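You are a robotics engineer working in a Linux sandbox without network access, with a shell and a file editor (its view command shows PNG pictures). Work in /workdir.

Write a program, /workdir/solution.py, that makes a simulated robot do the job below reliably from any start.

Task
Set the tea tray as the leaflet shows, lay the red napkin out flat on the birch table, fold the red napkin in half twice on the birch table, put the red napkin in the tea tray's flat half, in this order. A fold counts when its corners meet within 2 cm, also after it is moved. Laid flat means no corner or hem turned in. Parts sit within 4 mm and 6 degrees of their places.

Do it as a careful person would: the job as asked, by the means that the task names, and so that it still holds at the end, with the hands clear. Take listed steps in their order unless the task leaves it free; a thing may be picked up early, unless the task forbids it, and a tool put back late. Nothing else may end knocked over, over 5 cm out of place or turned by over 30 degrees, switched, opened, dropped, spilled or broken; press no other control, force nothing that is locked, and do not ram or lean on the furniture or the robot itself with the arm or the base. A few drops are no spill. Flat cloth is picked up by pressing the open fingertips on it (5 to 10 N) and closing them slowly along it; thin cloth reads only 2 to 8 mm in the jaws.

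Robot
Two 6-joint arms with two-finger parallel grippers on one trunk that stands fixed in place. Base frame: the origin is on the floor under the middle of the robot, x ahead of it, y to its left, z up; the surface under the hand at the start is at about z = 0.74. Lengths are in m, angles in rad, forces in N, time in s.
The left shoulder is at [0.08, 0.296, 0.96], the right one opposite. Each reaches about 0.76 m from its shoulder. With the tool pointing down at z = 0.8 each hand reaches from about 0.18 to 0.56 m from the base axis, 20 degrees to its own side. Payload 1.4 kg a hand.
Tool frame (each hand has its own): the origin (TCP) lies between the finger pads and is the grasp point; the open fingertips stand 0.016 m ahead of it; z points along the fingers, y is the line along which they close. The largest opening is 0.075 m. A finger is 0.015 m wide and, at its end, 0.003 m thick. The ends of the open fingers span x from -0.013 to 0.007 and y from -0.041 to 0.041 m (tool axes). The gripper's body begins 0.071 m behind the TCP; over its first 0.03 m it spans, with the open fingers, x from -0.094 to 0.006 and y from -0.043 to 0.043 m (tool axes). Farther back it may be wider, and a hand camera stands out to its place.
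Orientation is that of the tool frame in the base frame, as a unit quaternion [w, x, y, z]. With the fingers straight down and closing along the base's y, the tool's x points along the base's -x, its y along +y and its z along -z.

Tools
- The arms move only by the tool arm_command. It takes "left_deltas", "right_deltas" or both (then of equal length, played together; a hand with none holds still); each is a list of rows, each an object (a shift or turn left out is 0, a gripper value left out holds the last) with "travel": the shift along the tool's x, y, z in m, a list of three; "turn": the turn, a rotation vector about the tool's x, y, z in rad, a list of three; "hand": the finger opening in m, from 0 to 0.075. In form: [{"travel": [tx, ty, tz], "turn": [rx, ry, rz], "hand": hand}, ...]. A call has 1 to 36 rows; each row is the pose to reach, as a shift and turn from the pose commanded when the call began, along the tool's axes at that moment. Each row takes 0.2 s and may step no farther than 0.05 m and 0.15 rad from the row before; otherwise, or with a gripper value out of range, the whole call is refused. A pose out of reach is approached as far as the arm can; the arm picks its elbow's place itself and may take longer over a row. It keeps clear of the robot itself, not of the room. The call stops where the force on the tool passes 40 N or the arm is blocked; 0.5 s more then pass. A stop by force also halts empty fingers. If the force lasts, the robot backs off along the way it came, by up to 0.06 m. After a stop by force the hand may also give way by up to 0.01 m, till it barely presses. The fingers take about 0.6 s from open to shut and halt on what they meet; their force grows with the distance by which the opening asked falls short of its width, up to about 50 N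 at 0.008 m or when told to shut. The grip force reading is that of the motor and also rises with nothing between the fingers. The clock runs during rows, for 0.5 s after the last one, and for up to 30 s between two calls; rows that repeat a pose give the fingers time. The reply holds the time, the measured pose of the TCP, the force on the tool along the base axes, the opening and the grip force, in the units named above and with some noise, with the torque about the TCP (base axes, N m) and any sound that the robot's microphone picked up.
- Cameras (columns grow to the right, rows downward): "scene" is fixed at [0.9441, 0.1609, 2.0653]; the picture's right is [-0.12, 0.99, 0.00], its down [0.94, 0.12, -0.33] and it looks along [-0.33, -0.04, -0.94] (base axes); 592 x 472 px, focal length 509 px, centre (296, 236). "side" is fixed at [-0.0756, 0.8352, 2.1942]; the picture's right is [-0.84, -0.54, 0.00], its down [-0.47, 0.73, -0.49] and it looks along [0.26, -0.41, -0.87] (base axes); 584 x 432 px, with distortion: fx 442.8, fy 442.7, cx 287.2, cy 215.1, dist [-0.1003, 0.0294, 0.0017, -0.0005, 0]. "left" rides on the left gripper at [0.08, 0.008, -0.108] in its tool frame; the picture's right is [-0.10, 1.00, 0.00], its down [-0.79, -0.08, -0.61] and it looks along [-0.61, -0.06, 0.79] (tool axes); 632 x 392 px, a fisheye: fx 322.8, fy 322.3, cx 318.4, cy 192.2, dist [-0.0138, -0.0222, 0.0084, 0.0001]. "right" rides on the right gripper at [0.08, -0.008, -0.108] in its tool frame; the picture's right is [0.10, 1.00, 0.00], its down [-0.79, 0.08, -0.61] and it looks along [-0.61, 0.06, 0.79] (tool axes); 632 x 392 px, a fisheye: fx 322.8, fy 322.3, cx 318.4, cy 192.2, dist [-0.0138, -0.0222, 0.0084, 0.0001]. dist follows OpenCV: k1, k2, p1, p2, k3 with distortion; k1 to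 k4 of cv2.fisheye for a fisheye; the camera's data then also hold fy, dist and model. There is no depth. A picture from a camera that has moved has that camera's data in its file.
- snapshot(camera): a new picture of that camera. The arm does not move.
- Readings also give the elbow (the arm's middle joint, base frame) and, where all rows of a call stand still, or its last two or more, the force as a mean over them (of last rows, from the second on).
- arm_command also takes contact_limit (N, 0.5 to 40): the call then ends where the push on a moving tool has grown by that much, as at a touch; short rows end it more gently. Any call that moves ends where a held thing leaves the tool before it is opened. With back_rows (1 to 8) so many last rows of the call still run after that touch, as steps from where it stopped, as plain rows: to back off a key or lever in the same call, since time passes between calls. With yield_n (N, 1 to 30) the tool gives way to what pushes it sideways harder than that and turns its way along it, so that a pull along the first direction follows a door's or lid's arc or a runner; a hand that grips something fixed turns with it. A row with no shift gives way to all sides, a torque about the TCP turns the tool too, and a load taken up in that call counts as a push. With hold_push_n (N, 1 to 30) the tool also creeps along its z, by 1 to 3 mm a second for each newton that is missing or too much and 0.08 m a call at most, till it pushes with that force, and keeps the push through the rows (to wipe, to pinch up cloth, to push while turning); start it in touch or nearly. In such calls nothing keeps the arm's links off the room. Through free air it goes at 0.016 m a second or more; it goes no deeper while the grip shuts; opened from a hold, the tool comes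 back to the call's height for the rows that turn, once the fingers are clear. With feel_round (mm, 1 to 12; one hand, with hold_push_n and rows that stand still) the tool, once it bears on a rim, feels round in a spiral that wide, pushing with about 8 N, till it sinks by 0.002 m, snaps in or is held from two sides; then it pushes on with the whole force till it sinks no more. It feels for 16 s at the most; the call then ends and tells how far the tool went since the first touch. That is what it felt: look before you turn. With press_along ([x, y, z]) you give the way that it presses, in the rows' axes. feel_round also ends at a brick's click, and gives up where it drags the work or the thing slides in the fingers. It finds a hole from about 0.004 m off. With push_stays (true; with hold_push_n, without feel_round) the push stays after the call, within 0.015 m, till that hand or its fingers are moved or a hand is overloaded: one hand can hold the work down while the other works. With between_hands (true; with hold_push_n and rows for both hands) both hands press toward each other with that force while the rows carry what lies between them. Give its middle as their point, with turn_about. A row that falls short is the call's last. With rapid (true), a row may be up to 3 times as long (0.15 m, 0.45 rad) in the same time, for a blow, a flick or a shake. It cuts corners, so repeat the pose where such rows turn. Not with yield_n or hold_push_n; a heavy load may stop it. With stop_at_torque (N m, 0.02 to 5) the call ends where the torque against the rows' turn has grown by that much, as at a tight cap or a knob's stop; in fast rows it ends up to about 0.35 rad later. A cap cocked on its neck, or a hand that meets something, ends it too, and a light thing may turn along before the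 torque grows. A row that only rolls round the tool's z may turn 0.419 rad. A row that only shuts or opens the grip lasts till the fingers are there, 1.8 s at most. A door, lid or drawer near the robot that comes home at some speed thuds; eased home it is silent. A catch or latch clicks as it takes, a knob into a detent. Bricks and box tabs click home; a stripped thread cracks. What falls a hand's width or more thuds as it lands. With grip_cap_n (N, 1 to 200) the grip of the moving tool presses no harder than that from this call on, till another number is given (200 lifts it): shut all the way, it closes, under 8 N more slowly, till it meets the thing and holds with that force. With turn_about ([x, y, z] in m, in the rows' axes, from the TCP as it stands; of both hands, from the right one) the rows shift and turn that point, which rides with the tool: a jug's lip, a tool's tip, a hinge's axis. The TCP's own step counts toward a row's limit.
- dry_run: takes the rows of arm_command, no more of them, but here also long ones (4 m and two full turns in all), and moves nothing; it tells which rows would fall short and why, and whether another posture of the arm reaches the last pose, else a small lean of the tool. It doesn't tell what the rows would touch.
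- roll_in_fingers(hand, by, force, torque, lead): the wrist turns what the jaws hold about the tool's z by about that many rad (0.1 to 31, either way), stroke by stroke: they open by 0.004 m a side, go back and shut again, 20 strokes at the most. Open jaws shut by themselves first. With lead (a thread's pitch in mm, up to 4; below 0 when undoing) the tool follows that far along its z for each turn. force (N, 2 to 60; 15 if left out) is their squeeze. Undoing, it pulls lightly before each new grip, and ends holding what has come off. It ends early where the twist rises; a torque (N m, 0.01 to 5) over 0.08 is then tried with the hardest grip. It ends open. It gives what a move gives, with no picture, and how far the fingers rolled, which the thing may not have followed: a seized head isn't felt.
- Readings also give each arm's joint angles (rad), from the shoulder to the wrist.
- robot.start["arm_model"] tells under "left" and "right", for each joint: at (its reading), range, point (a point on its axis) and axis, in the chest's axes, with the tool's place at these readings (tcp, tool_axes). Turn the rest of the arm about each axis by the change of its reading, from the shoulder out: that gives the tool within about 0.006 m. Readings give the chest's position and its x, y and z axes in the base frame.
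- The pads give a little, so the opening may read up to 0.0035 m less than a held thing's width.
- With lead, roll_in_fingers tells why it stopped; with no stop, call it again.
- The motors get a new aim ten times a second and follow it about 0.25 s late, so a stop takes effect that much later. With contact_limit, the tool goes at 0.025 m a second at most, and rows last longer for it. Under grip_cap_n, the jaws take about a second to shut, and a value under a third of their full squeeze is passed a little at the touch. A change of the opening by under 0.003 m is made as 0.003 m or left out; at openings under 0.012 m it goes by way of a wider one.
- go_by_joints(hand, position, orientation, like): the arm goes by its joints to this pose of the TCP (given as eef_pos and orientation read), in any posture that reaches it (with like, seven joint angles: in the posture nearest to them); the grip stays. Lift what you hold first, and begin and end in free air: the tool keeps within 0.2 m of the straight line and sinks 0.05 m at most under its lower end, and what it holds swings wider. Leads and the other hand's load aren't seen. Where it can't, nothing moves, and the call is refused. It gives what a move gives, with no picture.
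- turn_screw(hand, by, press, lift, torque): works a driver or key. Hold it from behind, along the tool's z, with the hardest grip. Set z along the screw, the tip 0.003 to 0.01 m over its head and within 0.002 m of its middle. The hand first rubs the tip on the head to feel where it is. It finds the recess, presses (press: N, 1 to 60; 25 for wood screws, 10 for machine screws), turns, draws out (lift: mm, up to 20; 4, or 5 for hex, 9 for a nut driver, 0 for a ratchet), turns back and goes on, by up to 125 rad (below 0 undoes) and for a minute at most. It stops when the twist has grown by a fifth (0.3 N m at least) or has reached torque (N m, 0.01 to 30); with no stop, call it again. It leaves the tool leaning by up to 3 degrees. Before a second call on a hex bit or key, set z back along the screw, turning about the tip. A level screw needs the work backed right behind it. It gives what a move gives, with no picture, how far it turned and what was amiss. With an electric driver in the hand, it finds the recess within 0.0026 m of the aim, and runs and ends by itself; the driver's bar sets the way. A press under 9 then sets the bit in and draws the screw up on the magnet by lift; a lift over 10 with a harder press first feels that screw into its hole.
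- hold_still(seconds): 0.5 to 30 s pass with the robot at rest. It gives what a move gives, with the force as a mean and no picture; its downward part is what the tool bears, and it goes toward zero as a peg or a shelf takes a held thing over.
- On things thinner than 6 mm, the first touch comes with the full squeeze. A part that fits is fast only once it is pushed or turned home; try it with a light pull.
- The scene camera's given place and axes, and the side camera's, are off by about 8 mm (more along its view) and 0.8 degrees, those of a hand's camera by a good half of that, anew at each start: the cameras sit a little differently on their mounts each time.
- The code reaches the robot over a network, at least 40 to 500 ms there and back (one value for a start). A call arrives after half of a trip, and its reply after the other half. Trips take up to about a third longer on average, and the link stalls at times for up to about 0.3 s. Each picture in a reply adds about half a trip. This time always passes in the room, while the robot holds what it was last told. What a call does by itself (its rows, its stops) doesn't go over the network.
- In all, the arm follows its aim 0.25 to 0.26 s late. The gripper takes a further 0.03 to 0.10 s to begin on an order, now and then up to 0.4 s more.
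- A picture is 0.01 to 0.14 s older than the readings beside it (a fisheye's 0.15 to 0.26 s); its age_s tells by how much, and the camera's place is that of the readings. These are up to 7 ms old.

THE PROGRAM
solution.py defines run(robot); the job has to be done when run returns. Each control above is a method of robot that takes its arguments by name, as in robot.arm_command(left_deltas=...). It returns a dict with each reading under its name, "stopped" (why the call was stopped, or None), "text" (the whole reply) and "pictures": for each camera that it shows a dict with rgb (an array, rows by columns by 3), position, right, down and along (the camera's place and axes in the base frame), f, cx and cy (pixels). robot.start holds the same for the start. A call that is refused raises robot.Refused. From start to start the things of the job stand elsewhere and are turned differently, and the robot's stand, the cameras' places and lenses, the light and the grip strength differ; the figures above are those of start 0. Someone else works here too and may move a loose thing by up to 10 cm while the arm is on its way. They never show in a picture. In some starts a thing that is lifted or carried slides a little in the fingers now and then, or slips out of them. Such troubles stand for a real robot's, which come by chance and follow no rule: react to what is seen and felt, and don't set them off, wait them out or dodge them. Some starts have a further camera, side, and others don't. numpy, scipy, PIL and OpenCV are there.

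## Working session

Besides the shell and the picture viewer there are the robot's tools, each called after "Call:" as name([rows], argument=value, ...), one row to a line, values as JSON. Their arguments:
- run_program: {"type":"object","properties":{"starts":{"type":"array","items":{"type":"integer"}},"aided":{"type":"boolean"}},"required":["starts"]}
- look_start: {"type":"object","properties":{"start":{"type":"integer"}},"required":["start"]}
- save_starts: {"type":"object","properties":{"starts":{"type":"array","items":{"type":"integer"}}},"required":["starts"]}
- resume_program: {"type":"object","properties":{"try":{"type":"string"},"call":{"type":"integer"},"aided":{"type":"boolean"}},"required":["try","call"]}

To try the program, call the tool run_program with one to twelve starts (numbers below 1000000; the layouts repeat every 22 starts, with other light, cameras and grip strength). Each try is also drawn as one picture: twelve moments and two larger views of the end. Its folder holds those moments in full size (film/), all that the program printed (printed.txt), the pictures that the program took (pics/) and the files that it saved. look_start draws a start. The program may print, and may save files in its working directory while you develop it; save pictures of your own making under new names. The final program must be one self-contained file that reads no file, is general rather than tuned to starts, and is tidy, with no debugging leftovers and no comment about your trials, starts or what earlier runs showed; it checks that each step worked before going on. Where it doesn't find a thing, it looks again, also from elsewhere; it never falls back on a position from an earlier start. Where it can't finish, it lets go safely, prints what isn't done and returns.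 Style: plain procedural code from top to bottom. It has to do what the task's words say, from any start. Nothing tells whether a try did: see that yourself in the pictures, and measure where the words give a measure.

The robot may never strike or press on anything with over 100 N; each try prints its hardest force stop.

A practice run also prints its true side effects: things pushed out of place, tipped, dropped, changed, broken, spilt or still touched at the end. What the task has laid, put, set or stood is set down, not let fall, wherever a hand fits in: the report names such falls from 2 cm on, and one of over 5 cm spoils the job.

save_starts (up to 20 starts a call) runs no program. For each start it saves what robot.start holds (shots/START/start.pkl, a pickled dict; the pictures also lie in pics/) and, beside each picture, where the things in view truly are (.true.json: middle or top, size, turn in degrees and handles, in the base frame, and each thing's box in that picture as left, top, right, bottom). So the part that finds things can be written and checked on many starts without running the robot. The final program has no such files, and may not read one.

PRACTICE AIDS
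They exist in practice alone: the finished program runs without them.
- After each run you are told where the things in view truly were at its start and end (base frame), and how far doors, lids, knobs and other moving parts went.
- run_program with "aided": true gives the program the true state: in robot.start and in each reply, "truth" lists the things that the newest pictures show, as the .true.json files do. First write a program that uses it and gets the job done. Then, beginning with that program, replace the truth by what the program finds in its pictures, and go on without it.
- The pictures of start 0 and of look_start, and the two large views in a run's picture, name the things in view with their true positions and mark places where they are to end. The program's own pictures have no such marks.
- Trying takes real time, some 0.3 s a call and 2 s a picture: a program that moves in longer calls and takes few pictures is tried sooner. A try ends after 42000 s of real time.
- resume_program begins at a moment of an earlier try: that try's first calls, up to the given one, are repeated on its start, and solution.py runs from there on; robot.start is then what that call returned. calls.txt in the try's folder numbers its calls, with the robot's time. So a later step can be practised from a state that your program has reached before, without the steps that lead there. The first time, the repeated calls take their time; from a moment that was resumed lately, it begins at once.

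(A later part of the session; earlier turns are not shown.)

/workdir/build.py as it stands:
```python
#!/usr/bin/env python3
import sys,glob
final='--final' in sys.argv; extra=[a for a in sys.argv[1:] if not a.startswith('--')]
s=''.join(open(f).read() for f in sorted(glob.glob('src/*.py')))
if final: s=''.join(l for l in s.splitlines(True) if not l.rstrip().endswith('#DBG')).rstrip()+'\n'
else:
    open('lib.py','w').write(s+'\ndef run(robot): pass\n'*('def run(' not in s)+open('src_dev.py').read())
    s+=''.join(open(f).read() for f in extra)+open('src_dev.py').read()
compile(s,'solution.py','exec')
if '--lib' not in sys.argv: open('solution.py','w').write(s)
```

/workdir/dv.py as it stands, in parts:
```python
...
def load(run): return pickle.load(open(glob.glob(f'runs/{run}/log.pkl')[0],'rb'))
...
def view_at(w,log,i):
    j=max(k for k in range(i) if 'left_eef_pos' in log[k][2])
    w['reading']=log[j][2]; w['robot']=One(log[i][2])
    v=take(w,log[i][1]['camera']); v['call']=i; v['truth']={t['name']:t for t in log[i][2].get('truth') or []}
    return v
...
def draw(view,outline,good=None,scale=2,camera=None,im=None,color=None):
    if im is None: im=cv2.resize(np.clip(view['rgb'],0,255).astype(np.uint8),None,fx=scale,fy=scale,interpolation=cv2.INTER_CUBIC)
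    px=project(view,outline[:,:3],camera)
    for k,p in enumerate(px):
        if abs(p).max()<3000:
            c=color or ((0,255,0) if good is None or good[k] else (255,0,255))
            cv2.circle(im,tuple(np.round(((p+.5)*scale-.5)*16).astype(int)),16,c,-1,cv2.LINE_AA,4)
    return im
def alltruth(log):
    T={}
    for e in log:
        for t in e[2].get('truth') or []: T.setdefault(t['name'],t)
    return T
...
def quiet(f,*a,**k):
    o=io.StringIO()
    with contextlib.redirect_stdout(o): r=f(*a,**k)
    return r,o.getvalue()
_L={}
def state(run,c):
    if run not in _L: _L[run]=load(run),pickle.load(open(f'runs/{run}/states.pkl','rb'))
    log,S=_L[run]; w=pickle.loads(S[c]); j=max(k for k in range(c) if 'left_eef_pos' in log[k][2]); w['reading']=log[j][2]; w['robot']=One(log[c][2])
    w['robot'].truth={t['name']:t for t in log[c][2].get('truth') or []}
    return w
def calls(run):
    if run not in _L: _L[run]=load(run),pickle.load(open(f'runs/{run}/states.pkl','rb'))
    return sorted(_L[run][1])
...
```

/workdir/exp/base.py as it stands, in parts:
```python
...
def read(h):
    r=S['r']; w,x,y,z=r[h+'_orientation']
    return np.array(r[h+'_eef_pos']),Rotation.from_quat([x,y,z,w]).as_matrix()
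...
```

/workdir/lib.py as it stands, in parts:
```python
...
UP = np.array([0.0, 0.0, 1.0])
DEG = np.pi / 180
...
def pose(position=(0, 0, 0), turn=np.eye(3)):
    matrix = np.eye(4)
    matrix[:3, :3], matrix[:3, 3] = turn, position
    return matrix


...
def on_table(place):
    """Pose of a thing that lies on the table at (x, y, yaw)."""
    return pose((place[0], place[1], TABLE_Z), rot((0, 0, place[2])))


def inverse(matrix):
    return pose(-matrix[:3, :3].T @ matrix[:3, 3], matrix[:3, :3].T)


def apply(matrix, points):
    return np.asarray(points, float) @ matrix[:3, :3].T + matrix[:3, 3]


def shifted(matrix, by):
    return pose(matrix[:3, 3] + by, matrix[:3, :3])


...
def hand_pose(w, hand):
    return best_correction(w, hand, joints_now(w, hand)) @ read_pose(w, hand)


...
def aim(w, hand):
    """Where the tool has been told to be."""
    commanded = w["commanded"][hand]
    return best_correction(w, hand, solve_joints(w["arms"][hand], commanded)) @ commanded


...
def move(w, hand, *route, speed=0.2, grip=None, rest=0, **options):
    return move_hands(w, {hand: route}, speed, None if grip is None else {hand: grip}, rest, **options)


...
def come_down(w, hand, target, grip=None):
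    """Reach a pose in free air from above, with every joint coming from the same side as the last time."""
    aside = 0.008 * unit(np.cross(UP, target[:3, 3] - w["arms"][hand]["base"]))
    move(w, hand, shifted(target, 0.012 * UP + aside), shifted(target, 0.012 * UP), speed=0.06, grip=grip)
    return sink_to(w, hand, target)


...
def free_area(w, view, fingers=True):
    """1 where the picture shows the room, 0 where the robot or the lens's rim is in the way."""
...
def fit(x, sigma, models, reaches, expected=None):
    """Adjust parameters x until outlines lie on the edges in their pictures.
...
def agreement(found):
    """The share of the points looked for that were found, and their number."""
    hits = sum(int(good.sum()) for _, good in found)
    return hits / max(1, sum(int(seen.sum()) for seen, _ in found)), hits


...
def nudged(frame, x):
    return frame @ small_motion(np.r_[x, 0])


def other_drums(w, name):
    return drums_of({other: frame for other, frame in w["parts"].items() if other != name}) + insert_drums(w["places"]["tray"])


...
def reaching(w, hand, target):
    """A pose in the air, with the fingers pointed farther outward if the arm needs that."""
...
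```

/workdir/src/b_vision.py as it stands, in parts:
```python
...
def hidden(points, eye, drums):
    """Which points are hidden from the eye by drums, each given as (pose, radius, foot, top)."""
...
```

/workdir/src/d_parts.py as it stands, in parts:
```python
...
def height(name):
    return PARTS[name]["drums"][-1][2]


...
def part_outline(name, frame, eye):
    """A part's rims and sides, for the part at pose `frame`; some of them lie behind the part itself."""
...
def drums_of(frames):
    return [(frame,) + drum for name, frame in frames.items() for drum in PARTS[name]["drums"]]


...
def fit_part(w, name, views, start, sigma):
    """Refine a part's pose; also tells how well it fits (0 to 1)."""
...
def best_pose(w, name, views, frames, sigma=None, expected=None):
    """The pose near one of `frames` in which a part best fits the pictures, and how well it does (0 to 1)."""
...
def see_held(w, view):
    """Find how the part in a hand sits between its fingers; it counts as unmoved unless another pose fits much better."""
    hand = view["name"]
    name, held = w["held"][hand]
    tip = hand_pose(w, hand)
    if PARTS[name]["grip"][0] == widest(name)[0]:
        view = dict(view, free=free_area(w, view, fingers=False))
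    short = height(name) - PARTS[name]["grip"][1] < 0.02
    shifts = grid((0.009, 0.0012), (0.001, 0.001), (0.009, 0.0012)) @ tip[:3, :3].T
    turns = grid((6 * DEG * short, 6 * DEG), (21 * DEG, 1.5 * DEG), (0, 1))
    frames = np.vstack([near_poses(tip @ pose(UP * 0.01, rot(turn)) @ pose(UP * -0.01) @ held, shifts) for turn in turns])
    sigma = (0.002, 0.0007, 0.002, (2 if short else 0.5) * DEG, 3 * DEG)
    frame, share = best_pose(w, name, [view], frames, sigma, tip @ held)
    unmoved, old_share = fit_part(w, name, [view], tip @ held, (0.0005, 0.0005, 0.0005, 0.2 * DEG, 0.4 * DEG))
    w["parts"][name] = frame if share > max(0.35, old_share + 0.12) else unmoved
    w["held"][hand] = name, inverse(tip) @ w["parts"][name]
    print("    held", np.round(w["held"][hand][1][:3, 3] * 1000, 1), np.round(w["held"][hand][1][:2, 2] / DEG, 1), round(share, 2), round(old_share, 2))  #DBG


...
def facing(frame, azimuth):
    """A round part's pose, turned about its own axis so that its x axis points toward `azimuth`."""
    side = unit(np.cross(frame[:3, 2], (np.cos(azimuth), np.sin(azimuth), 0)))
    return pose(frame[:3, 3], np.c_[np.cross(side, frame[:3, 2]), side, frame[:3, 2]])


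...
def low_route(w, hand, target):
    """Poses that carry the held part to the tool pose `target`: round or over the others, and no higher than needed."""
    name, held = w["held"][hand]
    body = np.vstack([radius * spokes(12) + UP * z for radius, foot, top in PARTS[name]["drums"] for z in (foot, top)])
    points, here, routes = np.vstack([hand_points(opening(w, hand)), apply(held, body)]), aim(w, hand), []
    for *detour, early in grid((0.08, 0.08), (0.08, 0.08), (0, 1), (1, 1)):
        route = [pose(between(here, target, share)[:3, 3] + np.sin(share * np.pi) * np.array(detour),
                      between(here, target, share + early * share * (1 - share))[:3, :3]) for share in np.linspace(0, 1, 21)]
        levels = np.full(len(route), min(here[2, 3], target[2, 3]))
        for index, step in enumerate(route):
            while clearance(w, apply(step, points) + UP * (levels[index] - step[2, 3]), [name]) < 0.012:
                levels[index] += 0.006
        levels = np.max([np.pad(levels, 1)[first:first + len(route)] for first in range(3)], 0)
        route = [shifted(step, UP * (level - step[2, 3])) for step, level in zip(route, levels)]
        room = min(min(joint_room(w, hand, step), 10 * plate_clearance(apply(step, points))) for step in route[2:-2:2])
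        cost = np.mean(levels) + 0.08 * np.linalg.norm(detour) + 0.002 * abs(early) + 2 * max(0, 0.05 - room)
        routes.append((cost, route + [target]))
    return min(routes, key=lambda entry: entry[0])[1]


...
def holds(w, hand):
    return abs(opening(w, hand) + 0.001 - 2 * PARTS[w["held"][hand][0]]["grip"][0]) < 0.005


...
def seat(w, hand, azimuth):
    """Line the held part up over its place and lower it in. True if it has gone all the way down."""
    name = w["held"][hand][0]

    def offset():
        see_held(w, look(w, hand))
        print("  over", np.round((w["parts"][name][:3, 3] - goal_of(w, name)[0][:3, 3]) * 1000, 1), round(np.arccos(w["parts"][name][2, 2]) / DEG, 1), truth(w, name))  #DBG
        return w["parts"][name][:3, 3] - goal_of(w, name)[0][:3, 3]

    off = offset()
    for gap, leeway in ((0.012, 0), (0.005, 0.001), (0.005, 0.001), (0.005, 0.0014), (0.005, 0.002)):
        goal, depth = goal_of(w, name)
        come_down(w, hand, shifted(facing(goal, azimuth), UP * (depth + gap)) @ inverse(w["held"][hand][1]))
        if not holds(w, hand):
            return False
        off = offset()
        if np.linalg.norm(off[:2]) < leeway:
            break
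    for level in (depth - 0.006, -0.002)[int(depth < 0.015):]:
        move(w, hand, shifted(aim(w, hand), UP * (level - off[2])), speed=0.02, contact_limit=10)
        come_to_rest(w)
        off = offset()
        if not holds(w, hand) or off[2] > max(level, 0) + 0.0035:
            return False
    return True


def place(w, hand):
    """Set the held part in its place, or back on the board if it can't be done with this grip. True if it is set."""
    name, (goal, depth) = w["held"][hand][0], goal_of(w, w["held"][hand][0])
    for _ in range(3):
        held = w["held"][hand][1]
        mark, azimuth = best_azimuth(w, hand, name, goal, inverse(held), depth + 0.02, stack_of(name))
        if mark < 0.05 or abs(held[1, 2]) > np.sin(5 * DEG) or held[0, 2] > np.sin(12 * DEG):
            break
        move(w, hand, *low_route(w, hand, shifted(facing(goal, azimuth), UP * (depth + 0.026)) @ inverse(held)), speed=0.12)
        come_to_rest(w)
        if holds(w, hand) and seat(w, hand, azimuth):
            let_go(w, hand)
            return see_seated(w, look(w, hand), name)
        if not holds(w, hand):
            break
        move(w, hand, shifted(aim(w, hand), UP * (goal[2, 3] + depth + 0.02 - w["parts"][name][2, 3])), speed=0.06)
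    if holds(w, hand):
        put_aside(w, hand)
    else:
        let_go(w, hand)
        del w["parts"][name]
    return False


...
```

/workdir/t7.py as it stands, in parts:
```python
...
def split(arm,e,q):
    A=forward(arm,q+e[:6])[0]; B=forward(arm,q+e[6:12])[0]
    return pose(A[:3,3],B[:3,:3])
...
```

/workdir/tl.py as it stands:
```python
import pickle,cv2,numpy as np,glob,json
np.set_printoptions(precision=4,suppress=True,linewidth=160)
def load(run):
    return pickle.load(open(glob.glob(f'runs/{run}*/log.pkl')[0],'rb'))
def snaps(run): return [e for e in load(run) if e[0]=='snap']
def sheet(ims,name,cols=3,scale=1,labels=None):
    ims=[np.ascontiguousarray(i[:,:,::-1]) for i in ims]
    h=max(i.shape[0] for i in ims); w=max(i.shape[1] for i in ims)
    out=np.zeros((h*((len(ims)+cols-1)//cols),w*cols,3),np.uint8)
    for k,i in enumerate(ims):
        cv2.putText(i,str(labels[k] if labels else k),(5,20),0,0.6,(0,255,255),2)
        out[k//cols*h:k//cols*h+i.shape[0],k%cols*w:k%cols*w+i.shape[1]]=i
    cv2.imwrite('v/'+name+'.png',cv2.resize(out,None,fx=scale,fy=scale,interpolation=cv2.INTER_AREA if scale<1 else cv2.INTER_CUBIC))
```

```bash
cd /workdir && cat > t35.py <<'E'
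from dv import *
import sys
run=sys.argv[1]; log=load(run); w=state(run,calls(run)[0]); h=sys.argv[4] if len(sys.argv)>4 else 'left'
for i in range(int(sys.argv[2]),int(sys.argv[3])):
    m,a,r=log[i]
    if m=='snapshot': print(i,'snap',a['camera'],[(t['name'],t['centre'],t.get('tilt')) for t in r.get('truth') or [] if t['name'] in sys.argv[5:]]); continue
    if m=='hold_still': continue
    w['reading']=r; p=hand_pose(w,h)
    print(i,round(r['t']),len(a.get(h+'_deltas',[])),{k:v for k,v in a.items() if 'deltas' not in k and k!='press_along'},np.round(p[:3,3],3),'lean',round(np.arccos(-p[2,2])/DEG),'w',r[h+'_width'],'F',r[h+'_ft_force'],(r['stopped'] or '')[:40])
E
python3 t35.py 040_start136 44 88 left "mint tea tin"; grep -n "sunk\|look" runs/040_start136/dbg.txt | head -24 | cut -c1-150
```

```text
44 snap left [('mint tea tin', [0.363, 0.216, 0.776], 17)]
45 114 3 {'contact_limit': 15} [0.371 0.221 0.787] lean 55 w 0.0692 F [-1.0, -0.5, 3.3] 
48 119 2 {'grip_cap_n': 30} [0.371 0.22  0.787] lean 55 w 0.0479 F [0.2, 1.1, 4.3] 
49 121 3 {} [0.373 0.222 0.806] lean 55 w 0.0479 F [-1.1, -1.3, -5.3] 
52 snap left [('mint tea tin', [0.365, 0.217, 0.793], 15)]
53 132 23 {} [0.683 0.442 0.828] lean 47 w 0.0479 F [-13.0, -3.0, 0.6] 
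56 snap left [('mint tea tin', [0.676, 0.442, 0.812], 2)]
57 139 4 {} [0.672 0.442 0.814] lean 44 w 0.0479 F [-14.0, -3.6, 0.7] 
58 140 3 {} [0.668 0.44  0.801] lean 43 w 0.0479 F [-6.4, -0.9, 2.4] 
61 snap left [('mint tea tin', [0.661, 0.443, 0.785], 3)]
62 146 3 {} [0.676 0.437 0.801] lean 42 w 0.0479 F [-12.9, -2.3, 0.5] 
63 148 3 {} [0.68  0.438 0.797] lean 42 w 0.0479 F [-4.6, -0.4, 10.1] 
65 snap left [('mint tea tin', [0.673, 0.441, 0.785], 4)]
66 153 3 {} [0.68  0.439 0.798] lean 43 w 0.0479 F [10.3, 2.8, 3.7] 
67 154 3 {} [0.68  0.439 0.795] lean 43 w 0.0479 F [-3.2, -0.2, 14.4] 
69 snap left [('mint tea tin', [0.674, 0.441, 0.784], 5)]
70 159 3 {} [0.68  0.438 0.795] lean 42 w 0.0479 F [-3.6, 0.6, 8.7] 
71 161 3 {} [0.682 0.439 0.792] lean 43 w 0.0483 F [-2.8, 2.2, 15.8] 
76 snap left [('mint tea tin', [0.671, 0.442, 0.775], 1)]
77 170 3 {} [0.671 0.438 0.786] lean 38 w 0.0479 F [-6.3, -1.9, 3.8] 
78 172 3 {} [0.67  0.438 0.783] lean 38 w 0.0479 F [0.6, 0.0, 16.4] 
80 snap left [('mint tea tin', [0.666, 0.441, 0.775], 0)]
81 177 7 {'contact_limit': 10} [0.676 0.439 0.786] lean 40 w 0.0479 F [-12.6, -3.1, 1.3] stopped in row 5 (left hand): the force 
83 snap left [('mint tea tin', [0.669, 0.442, 0.775], 0)]
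84 181 1 {} [0.674 0.439 0.789] lean 40 w 0.0475 F [-9.7, -1.4, -0.3] 
85 186 16 {} [0.407 0.247 0.791] lean 37 w 0.0475 F [5.4, 1.0, -4.0] 
9:  look 35 [ 0.85 29.    0.59 57.  ] [-4.3 -0.9 -2.2 -1.2  4.5  1.5  0.1  0.   0.7  0.   0. ]
12:    sunk [-0.4  3.1 -0.1]
13:  look 40 [ 0.91 31.    0.54 52.  ] [-5.2  0.3 -1.8 -1.6  2.   1.2  0.2  0.1  0.8  0.   0. ]
15:    sunk [-0.6 -2.5 -0.5]
16:  look 44 [ 0.89 33.    0.48 38.  ] [-4.4  1.6 -1.8 -1.1  1.8  0.5 -0.   0.1  0.1  0.   0. ]
18:    sunk [ 0.6 -0.8  1.4]
20:  look 52 [ 0.92 34.    0.47 43.  ] [-5.3  1.4 -2.1 -1.1  0.6 -0.5  0.1  0.1  0.2  0.   0. ]
22:  look 56 [  0.97 125.     0.49  21.  ] [-1.9  0.9 -0.9  0.9  2.1  1.   0.   0.2 -0.3  0.   0. ]
25:    sunk [-3.1  0.  -1.1]
26:  look 61 [  0.85 102.     0.47  20.  ] [ 0.8  0.3 -1.2  1.   3.1  0.7  0.1 -0.1 -1.   0.   0. ]
29:    sunk [ 8.8  1.4 10.6]
30:  look 65 [  0.88 116.     0.4   17.  ] [ 0.3  2.3 -0.5 -3.1  1.6  0.4  0.  -0.1  0.   0.   0. ]
33:    sunk [10.   1.7 11.2]
34:  look 69 [  0.9  121.     0.49  21.  ] [ 0.3  3.1  0.1 -7.2  2.7 -0.4 -0.1 -0.   0.1  0.   0. ]
37:    sunk [7.2 0.9 2.5]
38:  look 76 [  0.96 117.     0.42  17.  ] [ 0.7  2.8  0.5 -8.8  3.  -0.2 -0.1 -0.1  0.3  0.   0. ]
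41:    sunk [-0.2  1.1  2.5]
42:  look 80 [  0.93 113.     0.42  16.  ] [  0.5   4.1   2.6 -10.   -0.8   1.6  -0.4  -0.1   2.7   0.    0. ]
46:  look 83 [  0.97 117.     0.48  19.  ] [ 0.2  1.   1.3 -1.3 -2.   1.6 -0.2 -0.1  1.9  0.   0. ]
52:  look 88 [ 0.22 20.    0.34 29.  ] [-3.1  1.9 -4.4 -3.1  7.2 14.  -0.1 -0.1  0.1  0.   0. ]
54:    sunk [-0.4  3.8  1. ]
59:  look 99 [ 0.08 19.    0.49 49.  ] [ 0.6  0.4 -0.3 -0.1  4.  -1.2 -0.   0.  -0.2  0.   0. ]
62:    sunk [-2.2 -0.6  0.5]
64:  look 103 [ 0.05 11.    0.49 53.  ] [ 0.2 -0.5 -4.1 -1.5  2.1 -0.5  0.  -0.   0.   0.   0. ]
```

```bash
cd /workdir && cat > t36.py <<'E'
from dv import *
import sys
run=sys.argv[1]; log=load(run); ims=[]; C=calls(run); name=sys.argv[2]
for c in map(int,sys.argv[3:]):
    nxt=min(k for k in C if k>c); w=state(run,c); v=view_at(w,log,c); w2=state(run,nxt); v['pose']=w2['local']['left']@v['pose']
    t=v['truth'][name]; T=alltruth(log); G=on_table(w['places']['table'])@inverse(on_table(np.r_[T['birch table']['top'][:2],0]))
    f=w2['parts'][name]; ft=pose(apply(G,t['centre']),f[:3,:3])@pose(-UP*height(name)/2)
    im=cv2.resize(np.uint8(255*(v['rgb']/255)**.6),None,fx=2,fy=2)
    for fr,col in ((f,(255,0,255)),(ft,(255,255,0))):
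        o=part_outline(name,fr,v['pose'][:3,3]); o=o[~hidden(o[:,:3],v['pose'][:3,3],drums_of({name:fr}))]; draw(v,o,im=im,color=col)
    ims.append(im[:700,340:940])
sheet(ims,'a',3,.8,sys.argv[3:])
E
python3 t36.py 040_start136 "mint tea tin" 52 56 61; sed -n '138,152p' src/d_parts.py; grep -n "^def agreement" -A8 src/b_vision.py
```

```text
    """The pose near one of `frames` in which a part best fits the pictures, and how well it does (0 to 1)."""
    share, shows = np.sum([tint_share(w, view, name, frames) for view in views], 0)
    share = share / np.maximum(shows, 0.4 * len(views))
    frames, share, best = frames[share > 0.25], share[share > 0.25], (0.0, None, 0.0)
    if not len(frames):
        return best[1:]
    views, drums = [view for view in views if view["name"] in HANDS], other_drums(w, name)
    scores = np.sqrt(np.minimum(share, 0.5)) * sum(outline_scores(view, name, frames, drums) for view in views)
    if expected is not None:
        ends = np.array([(0, 0, 0), UP * height(name)])
        scores *= 1 - np.minimum(np.linalg.norm(at_each(frames, ends) - apply(expected, ends), axis=2).max(1) * 25, 0.12)
    plainest = scores.max()
    while scores.max() > max(0.6 * plainest, 0):
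        start = frames[scores.argmax()]
        tilt = (3 if start[2, 2] < np.cos(4 * DEG) else 0.6) * DEG
218:def agreement(found):
219-    """The share of the points looked for that were found, and their number."""
220-    hits = sum(int(good.sum()) for _, good in found)
221-    return hits / max(1, sum(int(seen.sum()) for seen, _ in found)), hits
222-
223-
224-def match_scores(view, outline, candidates, blur, camera=None):
225-    """How well an outline fits at each set of candidate points (candidates, points, 3)."""
226-    camera = view["pose"] if camera is None else camera
```

View /workdir/v/a.png

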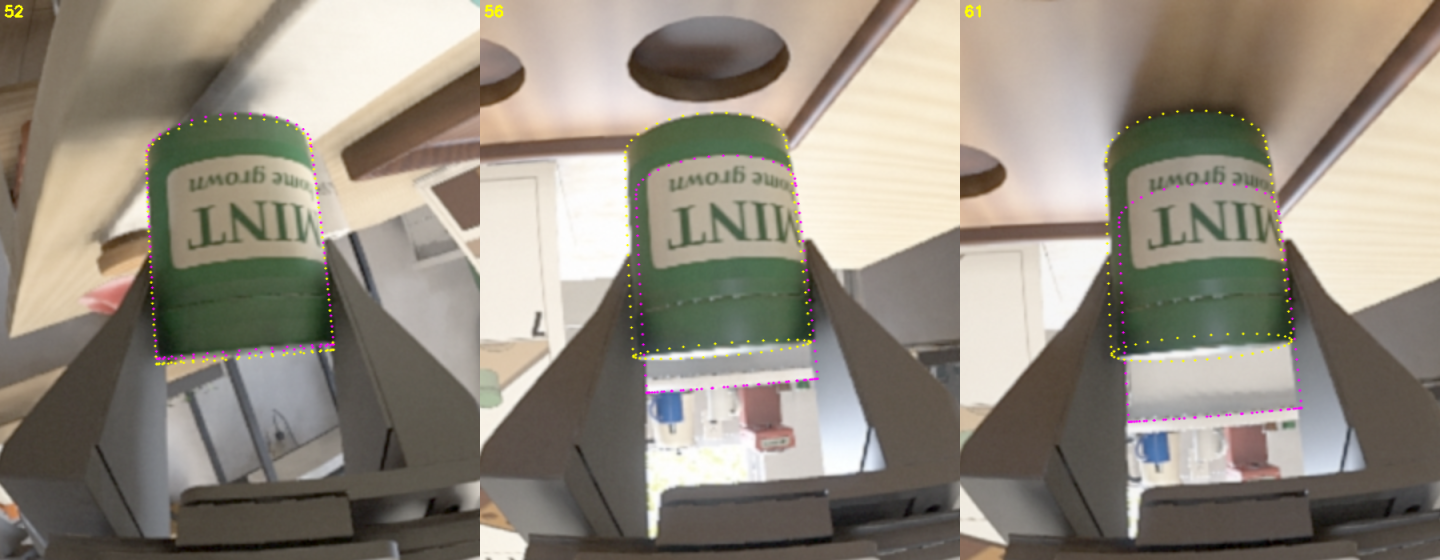

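```bash
cd /workdir && sed -n '152,166p' src/d_parts.py; sed -n '/^def find_edges/,/^def agreement/p;' src/b_vision.py | head -90; grep -n "^def " src/b_vision.py | tr '\n' ' '
```

```text
        tilt = (3 if start[2, 2] < np.cos(4 * DEG) else 0.6) * DEG
        frame, fits = fit_part(w, name, views, start, sigma or (0.003, 0.003, 0.0015, tilt, tilt))
        best = max(best, (fits * scores.max(), frame, fits), key=lambda entry: entry[0])
        like = np.linalg.norm(frames[:, :3, 3] - start[:3, 3], axis=1) < 0.006
        scores[like & (frames[:, :3, 2] @ start[:3, 2] > np.cos(5 * DEG))] = 0
        plainest *= 1.08
    return best[1:]


def free_poses(w, name, spots):
    """The resting poses of a part over these spots that no other part is in the way of."""
    frames = resting_poses(w, name, spots)
    for other, frame in w["parts"].items():
        if other != name:
            gaps = np.linalg.norm(frames[:, :2, 3] - frame[:2, 3], axis=1)
def find_edges(image, pixels, normals, expected, reach):
    """Offsets along the normals to the best edges within `reach` pixels, and the edges' strengths."""
    offsets = np.arange(-reach - 1.5, reach + 1.51, 0.5)
    line = pixels[:, None] + offsets[None, :, None] * normals[:, None]
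    sideways = (normals[:, ::-1] * (1, -1))[:, None]
    light = (sample(image, np.array([line - sideways, line, line + sideways])) ** GAMMA).mean(0) + 100
    profile = light * light.mean(1, keepdims=True) ** (1 / GAMMA - 1) / GAMMA
    strength, offsets = step_strength(profile[:, 4:] - profile[:, :-4], expected), offsets[3:-3]
    before, here, after = strength[:, :-2], strength[:, 1:-1], strength[:, 2:]
    merit = np.where((here >= before) & (here > after), np.sqrt(np.maximum(here, 0)), 0)
    best = np.arange(len(pixels)), np.argmax(merit * np.exp(-0.5 * (offsets / (0.8 * reach)) ** 2), 1)
    bend = np.minimum(before[best] - 2 * here[best] + after[best], -1e-6)
    fine = np.clip(0.25 * (before[best] - after[best]) / bend, -0.25, 0.25)
    return offsets[best[1]] + fine, merit[best] ** 2


def fit(x, sigma, models, reaches, expected=None):
    """Adjust parameters x until outlines lie on the edges in their pictures.

    Each model is (view, indices of the parameters it uses, function of x that gives the camera's pose, the
    outline and the drums that may hide it). Returns x, its covariance, and for each model which points
    were looked for and which of them were found.
    """
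    expected = x if expected is None else expected
    for reach in reaches:
        systems = []
        for view, used, model in models:
            camera, outline, drums = model(x)
            pixels, normals = in_picture(view, camera, outline)
            seen = ~hidden(outline[:, :3], camera[:3, 3], drums) & (sample(view["free"], pixels) > 0.99)
            offsets, strengths = find_edges(view["rgb"], pixels, normals, outline[:, 9:], reach)
            slopes = np.zeros((len(pixels), len(x)))
            for index in used:
                camera, outline, _ = model(x + 1e-6 * (np.arange(len(x)) == index))
                slopes[:, index] = np.sum((project(view, outline[:, :3], camera) - pixels) * normals, 1) / 1e-6
            systems.append((slopes, offsets, seen * np.clip((strengths - 3) / 12, 0, 1), seen))
        slopes, offsets, weights, _ = (np.concatenate(part) for part in zip(*systems))
        change = np.zeros(len(x))
        for spread in (0.7, 0.45, 0.3, 0.2, 0.2):
            trust = weights / (1 + ((offsets - slopes @ change) / (spread * reach)) ** 2) ** 2
            normal = slopes.T @ (slopes * trust[:, None]) + np.diag(sigma ** -2.0)
            change = np.linalg.solve(normal, slopes.T @ (offsets * trust) + (expected - x) / sigma ** 2)
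        x = x + change
    found = [(seen, (weights > 0.25) & (np.abs(offsets - slopes @ change) < 0.9))
             for slopes, offsets, weights, seen in systems]
    return x, np.linalg.inv(normal), found


def agreement(found):
4:def stated_pose(picture): 9:def take(w, name): 23:def camera_pose(w, view, errors): 30:def lens(view, local): 50:def project(view, points, camera=None): 54:def sample(image, pixels): 63:def box_corners(xs, ys, zs): 67:def hand_solids(width): 77:def paint_out(mask, view, camera, points): 86:def free_area(w, view, fingers=True): 118:def outline_of(points, along, outward, step): 122:def edge(a, b, outward, step, count=24): 126:def spokes(count): 131:def ring(centre, radius, step, count=40): 136:def placed(matrix, outline): 141:def in_picture(view, camera, outline): 150:def hidden(points, eye, drums): 164:def step_strength(steps, expected): 170:def find_edges(image, pixels, normals, expected, reach): 186:def fit(x, sigma, models, reaches, expected=None): 218:def agreement(found): 224:def match_scores(view, outline, candidates, blur, camera=None): 237:def edge_maps(view, reach): 249:def grid(*ranges): 255:def top_view(view, image, xs, ys, height=0.0): 262:def chroma(rgb): 268:def tints(w, view): 
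```

```bash
cd /workdir && cat > t37.py <<'E'
from dv import *
run='040_start136'; log=load(run); name='mint tea tin'; C=calls(run); ims=[]
for c in (52,56):
    nxt=min(k for k in C if k>c); w=state(run,c); v=view_at(w,log,c); w2=state(run,nxt); w['local']=w2['local']; v['pose']=w2['local']['left']@v['pose']
    v=dict(v,free=free_area(w,v,fingers=False)); start=hand_pose(w,'left')@w['held']['left'][1]; print(np.round(w['held']['left'][1][:3,2:].T,4))
    im=cv2.resize(np.uint8(255*(v['rgb']/255)**.6),None,fx=2,fy=2)
    drums=other_drums(w,name)
    def model(x):
        f=nudged(start,x); return v['pose'],part_outline(name,f,v['pose'][:3,3]),drums+drums_of({name:f})
    x,_,found=fit(np.zeros(5),np.array((0.0005,0.0005,0.0005,0.2*DEG,0.4*DEG)),[(v,range(5),model)],(4,3,2,2)); seen,good=found[0]
    print(x,agreement(found)); draw(v,model(x)[1][seen],good[seen],im=im); ims.append(im[:500,440:840])
sheet(ims,'a',3,1.2,['52','56'])
E
python3 t37.py
```

```text
[[-0.7071  0.     -0.7071]
 [ 0.0265  0.      0.0361]]
[ 0.      0.0004  0.     -0.0004 -0.0002] (0.34, 34)
[[-0.7218  0.0071 -0.6921]
 [ 0.0287  0.001   0.0354]]
[-0.     -0.0002  0.      0.0006  0.0015] (0.37, 37)
```

View /workdir/v/a.png

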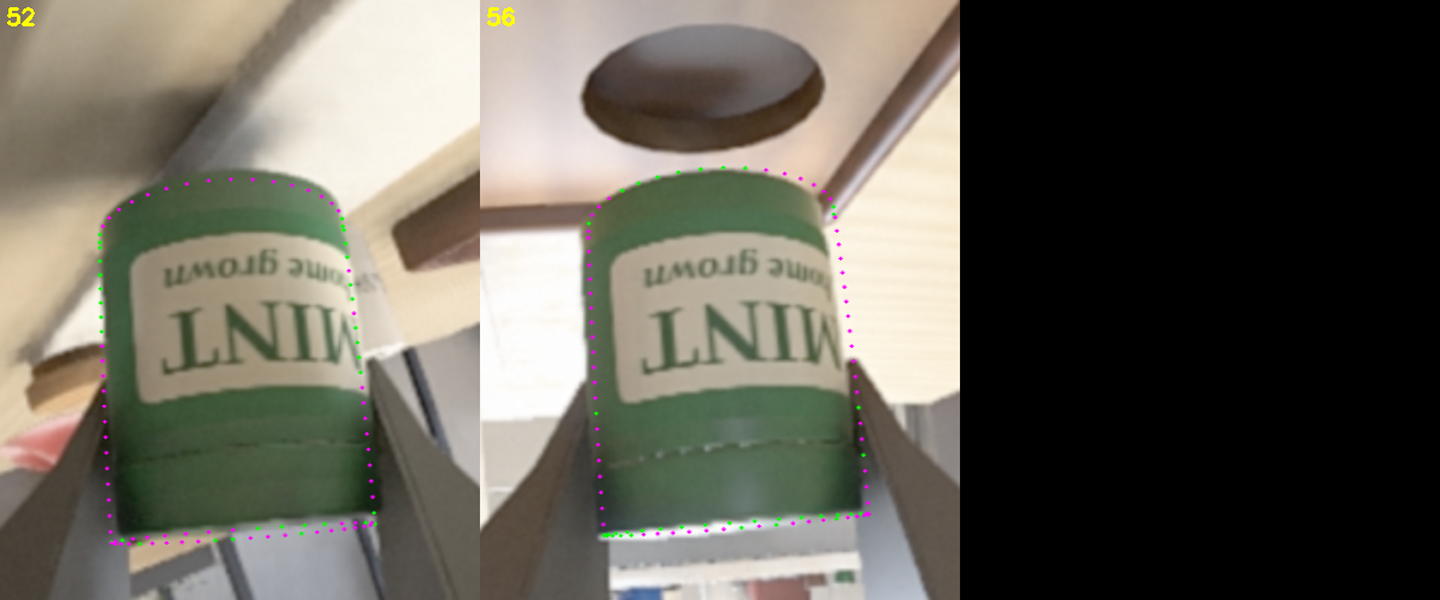

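```bash
cd /workdir && python3 - <<'E'
s=open('src/d_parts.py').read()
old=s[s.index("    frame, share = best_pose(w, name, [view], frames, sigma, tip @ held)"):s.index('''    w["held"][hand] = name, inverse(tip) @ w["parts"][name]''')]
new='''    fits = [fit_part(w, name, [view], tip @ held, (0.0005, 0.0005, 0.0005, 0.2 * DEG, 0.4 * DEG)),
            fit_part(w, name, [view], tip @ held, (0.0015, 0.001, 0.0015, 2 * DEG, 2 * DEG)),
            best_pose(w, name, [view], frames, sigma, tip @ held)]
    shares = np.array([share for _, share in fits])
    w["parts"][name] = fits[np.argmax(np.maximum(shares, (0.25, 0, 0)) - (0, 0.1, 0.24))][0]
'''
s=s.replace(old,new)
s=s.replace("round(share, 2), round(old_share, 2))  #DBG","np.round(shares, 2))  #DBG")
s=s.replace('''it counts as unmoved unless another pose fits much better."""''','''the farther a pose is from the last, the better it has to fit."""''')
s=s.replace('''        come_down(w, hand, shifted(facing(goal, azimuth), UP * (depth + gap)) @ inverse(w["held"][hand][1]))
        if not holds(w, hand):
''','''        target = shifted(facing(goal, azimuth), UP * (depth + gap)) @ inverse(w["held"][hand][1])
        come_down(w, hand, target)
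        if not holds(w, hand) or hand_pose(w, hand)[2, 3] > target[2, 3] + 0.007:
''')
s=s.replace('''        move(w, hand, shifted(aim(w, hand), UP * (goal[2, 3] + depth + 0.02 - w["parts"][name][2, 3])), speed=0.06)
''','''        rise = max(0.035, goal[2, 3] + depth + 0.03 - w["parts"][name][2, 3])
        move(w, hand, reaching(w, hand, shifted(aim(w, hand), UP * rise)), speed=0.06)
''')
s=s.replace("move(w, hand, reaching(w, hand, shifted(aim(w, hand), UP * rise)), speed=0.06)","move(w, hand, shifted(aim(w, hand), UP * rise), speed=0.06)")
s=s.replace('''        levels = np.max([np.pad(levels, 1)[first:first + len(route)] for first in range(3)], 0)
''','''        levels = np.max([np.pad(levels, 1)[first:first + len(route)] for first in range(3)], 0)
        levels = np.maximum(levels, np.linspace(here[2, 3], target[2, 3], len(route)))
''')
open('src/d_parts.py','w').write(s)
E
./build.py --lib; cat > t38.py <<'E'
# replay see_held on logged pictures; error of the held part's middle against the truth
from dv import *
import sys
for d in sorted(sum([glob.glob(f'runs/{x}*') for x in sys.argv[1:]],[])):
    run=d[5:]; log=load(run); C=calls(run); T=alltruth(log); held=None; out={}
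    for c,nxt in zip(C,C[1:]):
        w=state(run,c)
        if 'left' not in w['held']: held=None; continue
        name=w['held']['left'][0]; held=held or w['held']['left']; w['held']['left']=held
        v=view_at(w,log,c); w2=state(run,nxt); w['local']=w2['local']; v['pose']=w['local']['left']@v['pose']
        quiet(see_held,w,v); held=w['held']['left']; t=v['truth'].get(name)
        if t:
            G=on_table(w['places']['table'])@inverse(on_table(np.r_[T['birch table']['top'][:2],0]))
            out.setdefault(name,[]).append(np.abs(apply(w['parts'][name],UP*height(name)/2)-apply(G,t['centre']))*1000)
    print(run[4:],*[f'{n.split()[-1]}:{np.max(e,0).round().astype(int).tolist()}' for n,e in out.items()]); _L.clear() if '_L' in dir() else 0
E
python3 t38.py 040_start13; for s in 132 133 135 138 140; do echo "== $s"; sed -n '/CHECKPOINT parts/,$p' runs/040_start$s/dbg.txt | grep -v "^  look\|CHECKPOINT\|cloth shift" | cut -c1-175 | head -24; done
```

```text
start132 tin:[2, 2, 1] pot:[3, 1, 1] lid:[4, 2, 3] cup:[1, 2, 0] infuser:[3, 2, 1] lid:[2, 3, 0]
start133 tin:[1, 1, 0] pot:[2, 2, 1] lid:[1, 4, 1] cup:[1, 3, 1] infuser:[2, 2, 1] lid:[3, 2, 1]
start135 tin:[2, 2, 1] pot:[2, 1, 1] lid:[1, 2, 1] cup:[1, 3, 1] infuser:[2, 3, 1] lid:[1, 3, 2]
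start136 tin:[5, 3, 1]
start138 tin:[2, 2, 0] pot:[1, 3, 0] lid:[4, 2, 1] cup:[1, 4, 1] infuser:[2, 4, 1] lid:[2, 3, 1]
start139 tin:[2, 4, 1] pot:[5, 4, 1] lid:[6, 6, 2] cup:[8, 2, 1] infuser:[6, 3, 1] lid:[4, 2, 1]
== 132
SHOT 350 flat t 497 open 0.35 top 54 sides [114, 137, 249, 135] diag [249, 145] z [25, 1, 10, 1] w [745, 749]
FLAT 0.332 [152. 241. 192. 160.] [23. 15. 14.  2.] 154 [0.144 0.06 ]
  hem 0.51 [[0.32, -0.17], [0.47, -0.37]] 1.48 {'l': [(-102, 30), (-105, 30)], 'r': [(49, 0), (-45, 0)]}
  hem 0.03 [[0.47, -0.37], [0.45, -0.14]] 1.27 {'r': [(49, 0), (-45, 0)], 'l': [(-17, 40), (15, 10)]}
  hem 0.02 [[0.51, -0.17], [0.32, -0.17]] 1.38 {'r': [(-249, 30), (-45, 20)], 'l': [(-102, 30), (-105, 30)]}
  hem 0.02 [[0.47, -0.37], [0.5, -0.23]] -inf None
  pinch left 0.0072 [  3.6 -13.    1.1]
  pinch right 0.0 [-4.4 -1.2  2.2]
SHOT 372 flat t 545 open 0.34 top 54 sides [120, 150, 232, 121] diag [267, 131] z [28, 1, 1, 5] w [745, 745]
FLAT 0.33 [163. 225. 158. 273.] [34.  6.  3. 85.] 148 [0.142 0.054]
  hem 0.19 [[0.35, -0.17], [0.45, -0.37]] 1.27 {'l': [(-110, 40), (-105, 40)], 'r': [(36, 0), (-45, 0)]}
  hem 0.02 [[0.45, -0.37], [0.45, -0.13]] 1.27 {'r': [(36, 0), (-45, 0)], 'l': [(-11, 40), (15, 10)]}
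  hem 0.01 [[0.45, -0.37], [0.51, -0.22]] -inf None
  hem 0.01 [[0.45, -0.37], [0.51, -0.17]] 1.36 {'r': [(36, 10), (-45, 10)], 'l': [(-52, 40), (60, 10)]}
  pinch left 0.003 [  4.4 -13.3  -2. ]
  pinch right 0.0019 [-2.6 -0.2  1.1]
  taut 2 [261. 247. 219.]
SHOT 391 hang t 588 open 0.18 top 323 sides [278, 189, 260, 182] diag [342, 311] z [102, 96, 279, 277] w [27, 15]
SHOT 403 flat t 612 open 0.79 top 36 sides [304, 287, 269, 226] diag [400, 364] z [1, 9, 26, 7] w [749, 749]
FLAT 0.777 [320. 275. 305. 214.] [11. 19.  4.  1.] 92 [0.019 0.033]
  hem 0.78 [[0.55, -0.2], [0.47, 0.1]] 1.86 {'r': [(62, 0), (-45, 0)], 'l': [(-29, 0), (45, 0)]}
  hem 0.55 [[0.28, -0.24], [0.55, -0.2]] 1.68 {'l': [(-61, 30), (-135, 30)], 'r': [(62, 10), (-45, 10)]}
  hem 0.38 [[0.47, 0.1], [0.27, 0.03]] 1.05 {'l': [(-29, 0), (45, 0)], 'r': [(66, 20), (-240, 20)]}
  hem 0.1 [[0.27, 0.03], [0.28, -0.24]] 1.86 {'l': [(-114, 0), (-135, 0)], 'r': [(-61, 0), (-45, 0)]}
== 133
SHOT 378 flat t 578 open 0.36 top 49 sides [97, 155, 219, 113] diag [246, 93] z [21, 1, 21, 1] w [749, 749]
FLAT 0.343 [160. 174. 237. 195.] [ 3. 18.  9.  7.] 146 [0.171 0.034]
  hem 0.28 [[0.37, -0.22], [0.56, -0.41]] 0.64 {'l': [(-95, 40), (-105, 40)], 'r': [(56, 0), (-45, 0)]}
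  hem 0.06 [[0.38, -0.34], [0.56, -0.41]] -inf None
  hem 0.03 [[0.56, -0.2], [0.37, -0.22]] 0.62 {'r': [(-237, 20), (-45, 20)], 'l': [(-95, 40), (-105, 40)]}
  hem 0.03 [[0.56, -0.41], [0.51, -0.18]] -inf None
  pinch left 0.0036 [ 10.9 -18.2  -5.4]
  pinch right 0.0017 [-5.8 -0.  -1.3]
  taut 5 [305. 287. 219.]
SHOT 400 hang t 636 open 0.13 top 310 sides [281, 243, 249, 200] diag [377, 306] z [86, 49, 289, 273] w [24, 17]
SHOT 413 flat t 662 open 0.77 top 29 sides [302, 304, 258, 187] diag [398, 329] z [1, 1, 6, 1] w [749, 749]
FLAT 0.766 [309. 281. 299. 210.] [17.  9.  5.  3.] 96 [0.022 0.044]
  hem 0.58 [[0.38, -0.29], [0.67, -0.22]] 0.23 {'l': [(-69, 48), (-120, 48)], 'r': [(49, 40), (-60, 40)]}
  hem 0.54 [[0.67, -0.22], [0.57, 0.05]] 1.14 {'r': [(49, 40), (-60, 0)], 'l': [(-26, 30), (45, 30)]}
  hem 0.08 [[0.57, 0.05], [0.38, -0.03]] 1.27 {'l': [(-26, 30), (45, 30)], 'r': [(-83, 20), (-15, 20)]}
  hem 0.03 [[0.38, -0.03], [0.38, -0.29]] 1.67 {'l': [(-113, 0), (-135, 0)], 'r': [(-84, 10), (-45, 10)]}
  pinch right 0.0022 [10.5  8.4 -3.1]
  pinch left 0.0026 [13.7 -8.7 -4.3]
  taut 2 [264. 245. 228.]
SHOT 432 hang t 706 open 0.15 top 306 sides [204, 246, 271, 232] diag [332, 334] z [267, 283, 48, 36] w [26, 19]
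SHOT 444 flat t 729 open 0.64 top 29 sides [298, 176, 273, 185] diag [358, 315] z [9, 1, 1, 1] w [749, 749]
FLAT 0.628 [240. 268. 209. 264.] [ 4.  5.  3. 13.] 97 [ 0.044 -0.008]
  hem 0.52 [[0.55, -0.32], [0.61, -0.06]] 1.07 {'r': [(33, 10), (-45, 10)], 'l': [(-40, 40), (60, 20)]}
  hem 0.36 [[0.33, -0.27], [0.55, -0.32]] 0.97 {'l': [(-63, 40), (-135, 40)], 'r': [(33, 10), (-45, 10)]}
== 135
SHOT 327 flat t 566 open 0.35 top 56 sides [119, 141, 251, 127] diag [258, 156] z [25, 1, 1, 1] w [749, 749]
FLAT 0.327 [155. 239. 181. 166.] [27. 17. 13.  2.] 151 [0.184 0.017]
  hem 0.49 [[0.39, -0.23], [0.42, -0.47]] -inf None
  hem 0.06 [[0.42, -0.47], [0.54, -0.29]] -inf None
  hem 0.02 [[0.54, -0.29], [0.39, -0.23]] -inf None
  hem 0.02 [[0.42, -0.47], [0.5, -0.27]] -inf None
  drag out {'r': [(22, 0), (-75, 0)]}
  pinch right 0.0 [-2.  -1.6 -0.4]
SHOT 344 flat t 600 open 0.38 top 52 sides [123, 155, 267, 132] diag [275, 162] z [26, 1, 1, 1] w [749, 749]
FLAT 0.357 [187. 253. 178. 160.] [16. 22.  8. 15.] 146 [ 0.183 -0.006]
  hem 0.28 [[0.38, -0.23], [0.42, -0.49]] -inf None
  hem 0.04 [[0.42, -0.49], [0.54, -0.29]] -inf None
  hem 0.02 [[0.42, -0.49], [0.51, -0.27]] -inf None
  hem 0.02 [[0.42, -0.49], [0.52, -0.36]] -inf None
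  drag out {'r': [(8, 0), (-45, 0)]}
  pinch right 0.0019 [-2.1  4.6 -1.5]
SHOT 356 hang t 627 open 0.16 top 290 sides [23, 268, 277, 151] diag [287, 140] z [1, 18, 279, 14] w [749, 19]
SHOT 366 flat t 646 open 0.43 top 47 sides [51, 277, 232, 121] diag [276, 80] z [1, 7, 6, 1] w [749, 749]
FLAT 0.407 [231. 346. 207.  85.] [ 2. 20. 18.  3.] 221 [0.084 0.043]
  hem 0.17 [[0.29, -0.3], [0.57, -0.2]] -inf None
  hem 0.11 [[0.35, -0.08], [0.29, -0.3]] 1.86 {'l': [(-138, 0), (-135, 0)], 'r': [(-33, 0), (-45, 0)]}
  hem 0.11 [[0.43, -0.06], [0.29, -0.3]] 1.8 {'l': [(-15, 20), (45, 20)], 'r': [(-33, 10), (-45, 10)]}
  hem 0.11 [[0.57, -0.2], [0.35, -0.08]] 1.85 {'r': [(53, 10), (-45, 10)], 'l': [(42, 10), (45, 10)]}
  pinch left 0.0022 [ 7.8 -7.  -2.3]
== 138
SHOT 348 flat t 517 open 0.32 top 55 sides [120, 139, 246, 161] diag [256, 149] z [14, 1, 26, 1] w [749, 749]
FLAT 0.31 [157. 231. 197. 143.] [22.  4. 15.  2.] 163 [0.181 0.018]
  hem 0.22 [[0.38, -0.19], [0.49, -0.42]] -inf None
  hem 0.09 [[0.38, -0.19], [0.4, -0.37]] -inf None
  hem 0.03 [[0.54, -0.17], [0.38, -0.19]] -inf None
  hem 0.02 [[0.49, -0.42], [0.54, -0.29]] -inf None
  drag out {'r': [(32, 0), (-240, 0)]}
  pinch right 0.0021 [ 0.8 -4.2  0.4]
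SHOT 360 hang t 542 open 0.15 top 315 sides [107, 142, 245, 250] diag [166, 299] z [57, 1, 68, 295] w [749, 18]
SHOT 370 flat t 562 open 0.52 top 53 sides [137, 155, 307, 195] diag [214, 316] z [1, 14, 1, 4] w [749, 749]
FLAT 0.503 [202. 346. 262. 177.] [ 5. 64. 12. 14.] 129 [0.077 0.04 ]
  hem 0.79 [[0.36, -0.25], [0.65, -0.17]] 0.26 {'l': [(-53, 40), (-135, 30)], 'r': [(62, 40), (-60, 40)]}
  hem 0.17 [[0.48, 0.01], [0.36, -0.25]] 1.75 {'l': [(23, 20), (45, 20)], 'r': [(-53, 10), (-45, 10)]}
  hem 0.1 [[0.65, -0.17], [0.59, -0.04]] 1.12 {'r': [(62, 40), (-60, 0)], 'l': [(-66, 40), (45, 30)]}
  hem 0.06 [[0.65, -0.17], [0.48, 0.01]] 1.4 {'r': [(47, 30), (-75, 0)], 'l': [(23, 20), (45, 30)]}
  pinch left 0.0024 [ 6.2 -5.2 -3.1]
  pinch right 0.0018 [3.  7.  2.7]
  taut 5 [305. 284. 225.]
SHOT 393 hang t 606 open 0.19 top 315 sides [117, 300, 235, 248] diag [248, 349] z [214, 146, 69, 298] w [24, 18]
SHOT 405 flat t 628 open 0.8 top 27 sides [158, 311, 300, 251] diag [265, 404] z [1, 18, 5, 2] w [749, 749]
FLAT 0.798 [324. 349. 310. 187.] [ 2. 52.  3. 13.] 119 [0.015 0.023]
  hem 0.45 [[0.66, -0.18], [0.54, 0.1]] 1.4 {'r': [(63, 40), (-45, 40)], 'l': [(-18, 20), (45, 0)]}
  hem 0.12 [[0.41, -0.28], [0.66, -0.18]] -inf None
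  hem 0.11 [[0.38, -0.27], [0.66, -0.18]] -inf None
== 140
SHOT 343 flat t 505 open 0.34 top 61 sides [107, 128, 251, 160] diag [233, 159] z [19, 0, 1, 1] w [747, 751]
FLAT 0.309 [145. 218. 223. 139.] [ 8. 15. 32.  5.] 167 [0.171 0.065]
  hem 0.3 [[0.38, -0.24], [0.48, -0.46]] -inf None
  hem 0.07 [[0.55, -0.3], [0.38, -0.24]] -inf None
  hem 0.05 [[0.56, -0.34], [0.38, -0.24]] -inf None
  hem 0.03 [[0.48, -0.46], [0.55, -0.3]] -inf None
  drag out {'r': [(41, 0), (-45, 0)]}
  pinch right 0.0019 [-2.2 -1.5 -0.5]
SHOT 355 hang t 529 open 0.14 top 306 sides [100, 220, 255, 107] diag [284, 40] z [1, 56, 274, 24] w [747, 19]
SHOT 365 flat t 546 open 0.38 top 41 sides [71, 202, 239, 141] diag [216, 73] z [1, 1, 2, 1] w [747, 751]
FLAT 0.346 [212. 351. 167. 147.] [ 2. 66.  5.  4.] 159 [0.089 0.026]
  hem 0.18 [[0.58, -0.25], [0.49, -0.1]] 1.32 {'r': [(51, 10), (-45, 0)], 'l': [(-12, 40), (45, 30)]}
  hem 0.14 [[0.3, -0.31], [0.58, -0.25]] 0.53 {'l': [(-65, 48), (-135, 48)], 'r': [(51, 10), (-45, 10)]}
  hem 0.1 [[0.58, -0.25], [0.44, -0.12]] 0.62 {'r': [(51, 10), (-45, 10)], 'l': [(74, 30), (60, 30)]}
  hem 0.08 [[0.39, -0.17], [0.3, -0.31]] -inf None
  pinch left 0.0019 [ 12.2 -11.4  -3.1]
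  pinch right 0.007 [-7.4  3.3 -4.5]
  taut 1 [204. 186. 228.]
SHOT 384 hang t 583 open 0.16 top 310 sides [95, 219, 235, 162] diag [272, 187] z [259, 175, 4, 199] w [15, 26]
SHOT 396 flat t 606 open 0.35 top 43 sides [85, 155, 225, 105] diag [229, 142] z [1, 17, 1, 1] w [747, 751]
FLAT 0.338 [168. 331. 132. 177.] [13.  3. 37.  4.] 174 [0.087 0.023]
  hem 0.13 [[0.42, -0.27], [0.57, -0.14]] 0.6 {'r': [(14, 10), (-45, 10)], 'l': [(-64, 48), (60, 10)]}
  hem 0.11 [[0.57, -0.14], [0.3, -0.14]] 1.17 {'r': [(-259, 20), (-45, 20)], 'l': [(50, 20), (30, 10)]}
  hem 0.09 [[0.57, -0.14], [0.34, -0.12]] 1.58 {'r': [(-259, 20), (-45, 10)], 'l': [(-177, 20), (-135, 0)]}
```

```bash
cd /workdir && python3 cs.py 040 flat scene 8 0.62
```

```text
(no output)
```

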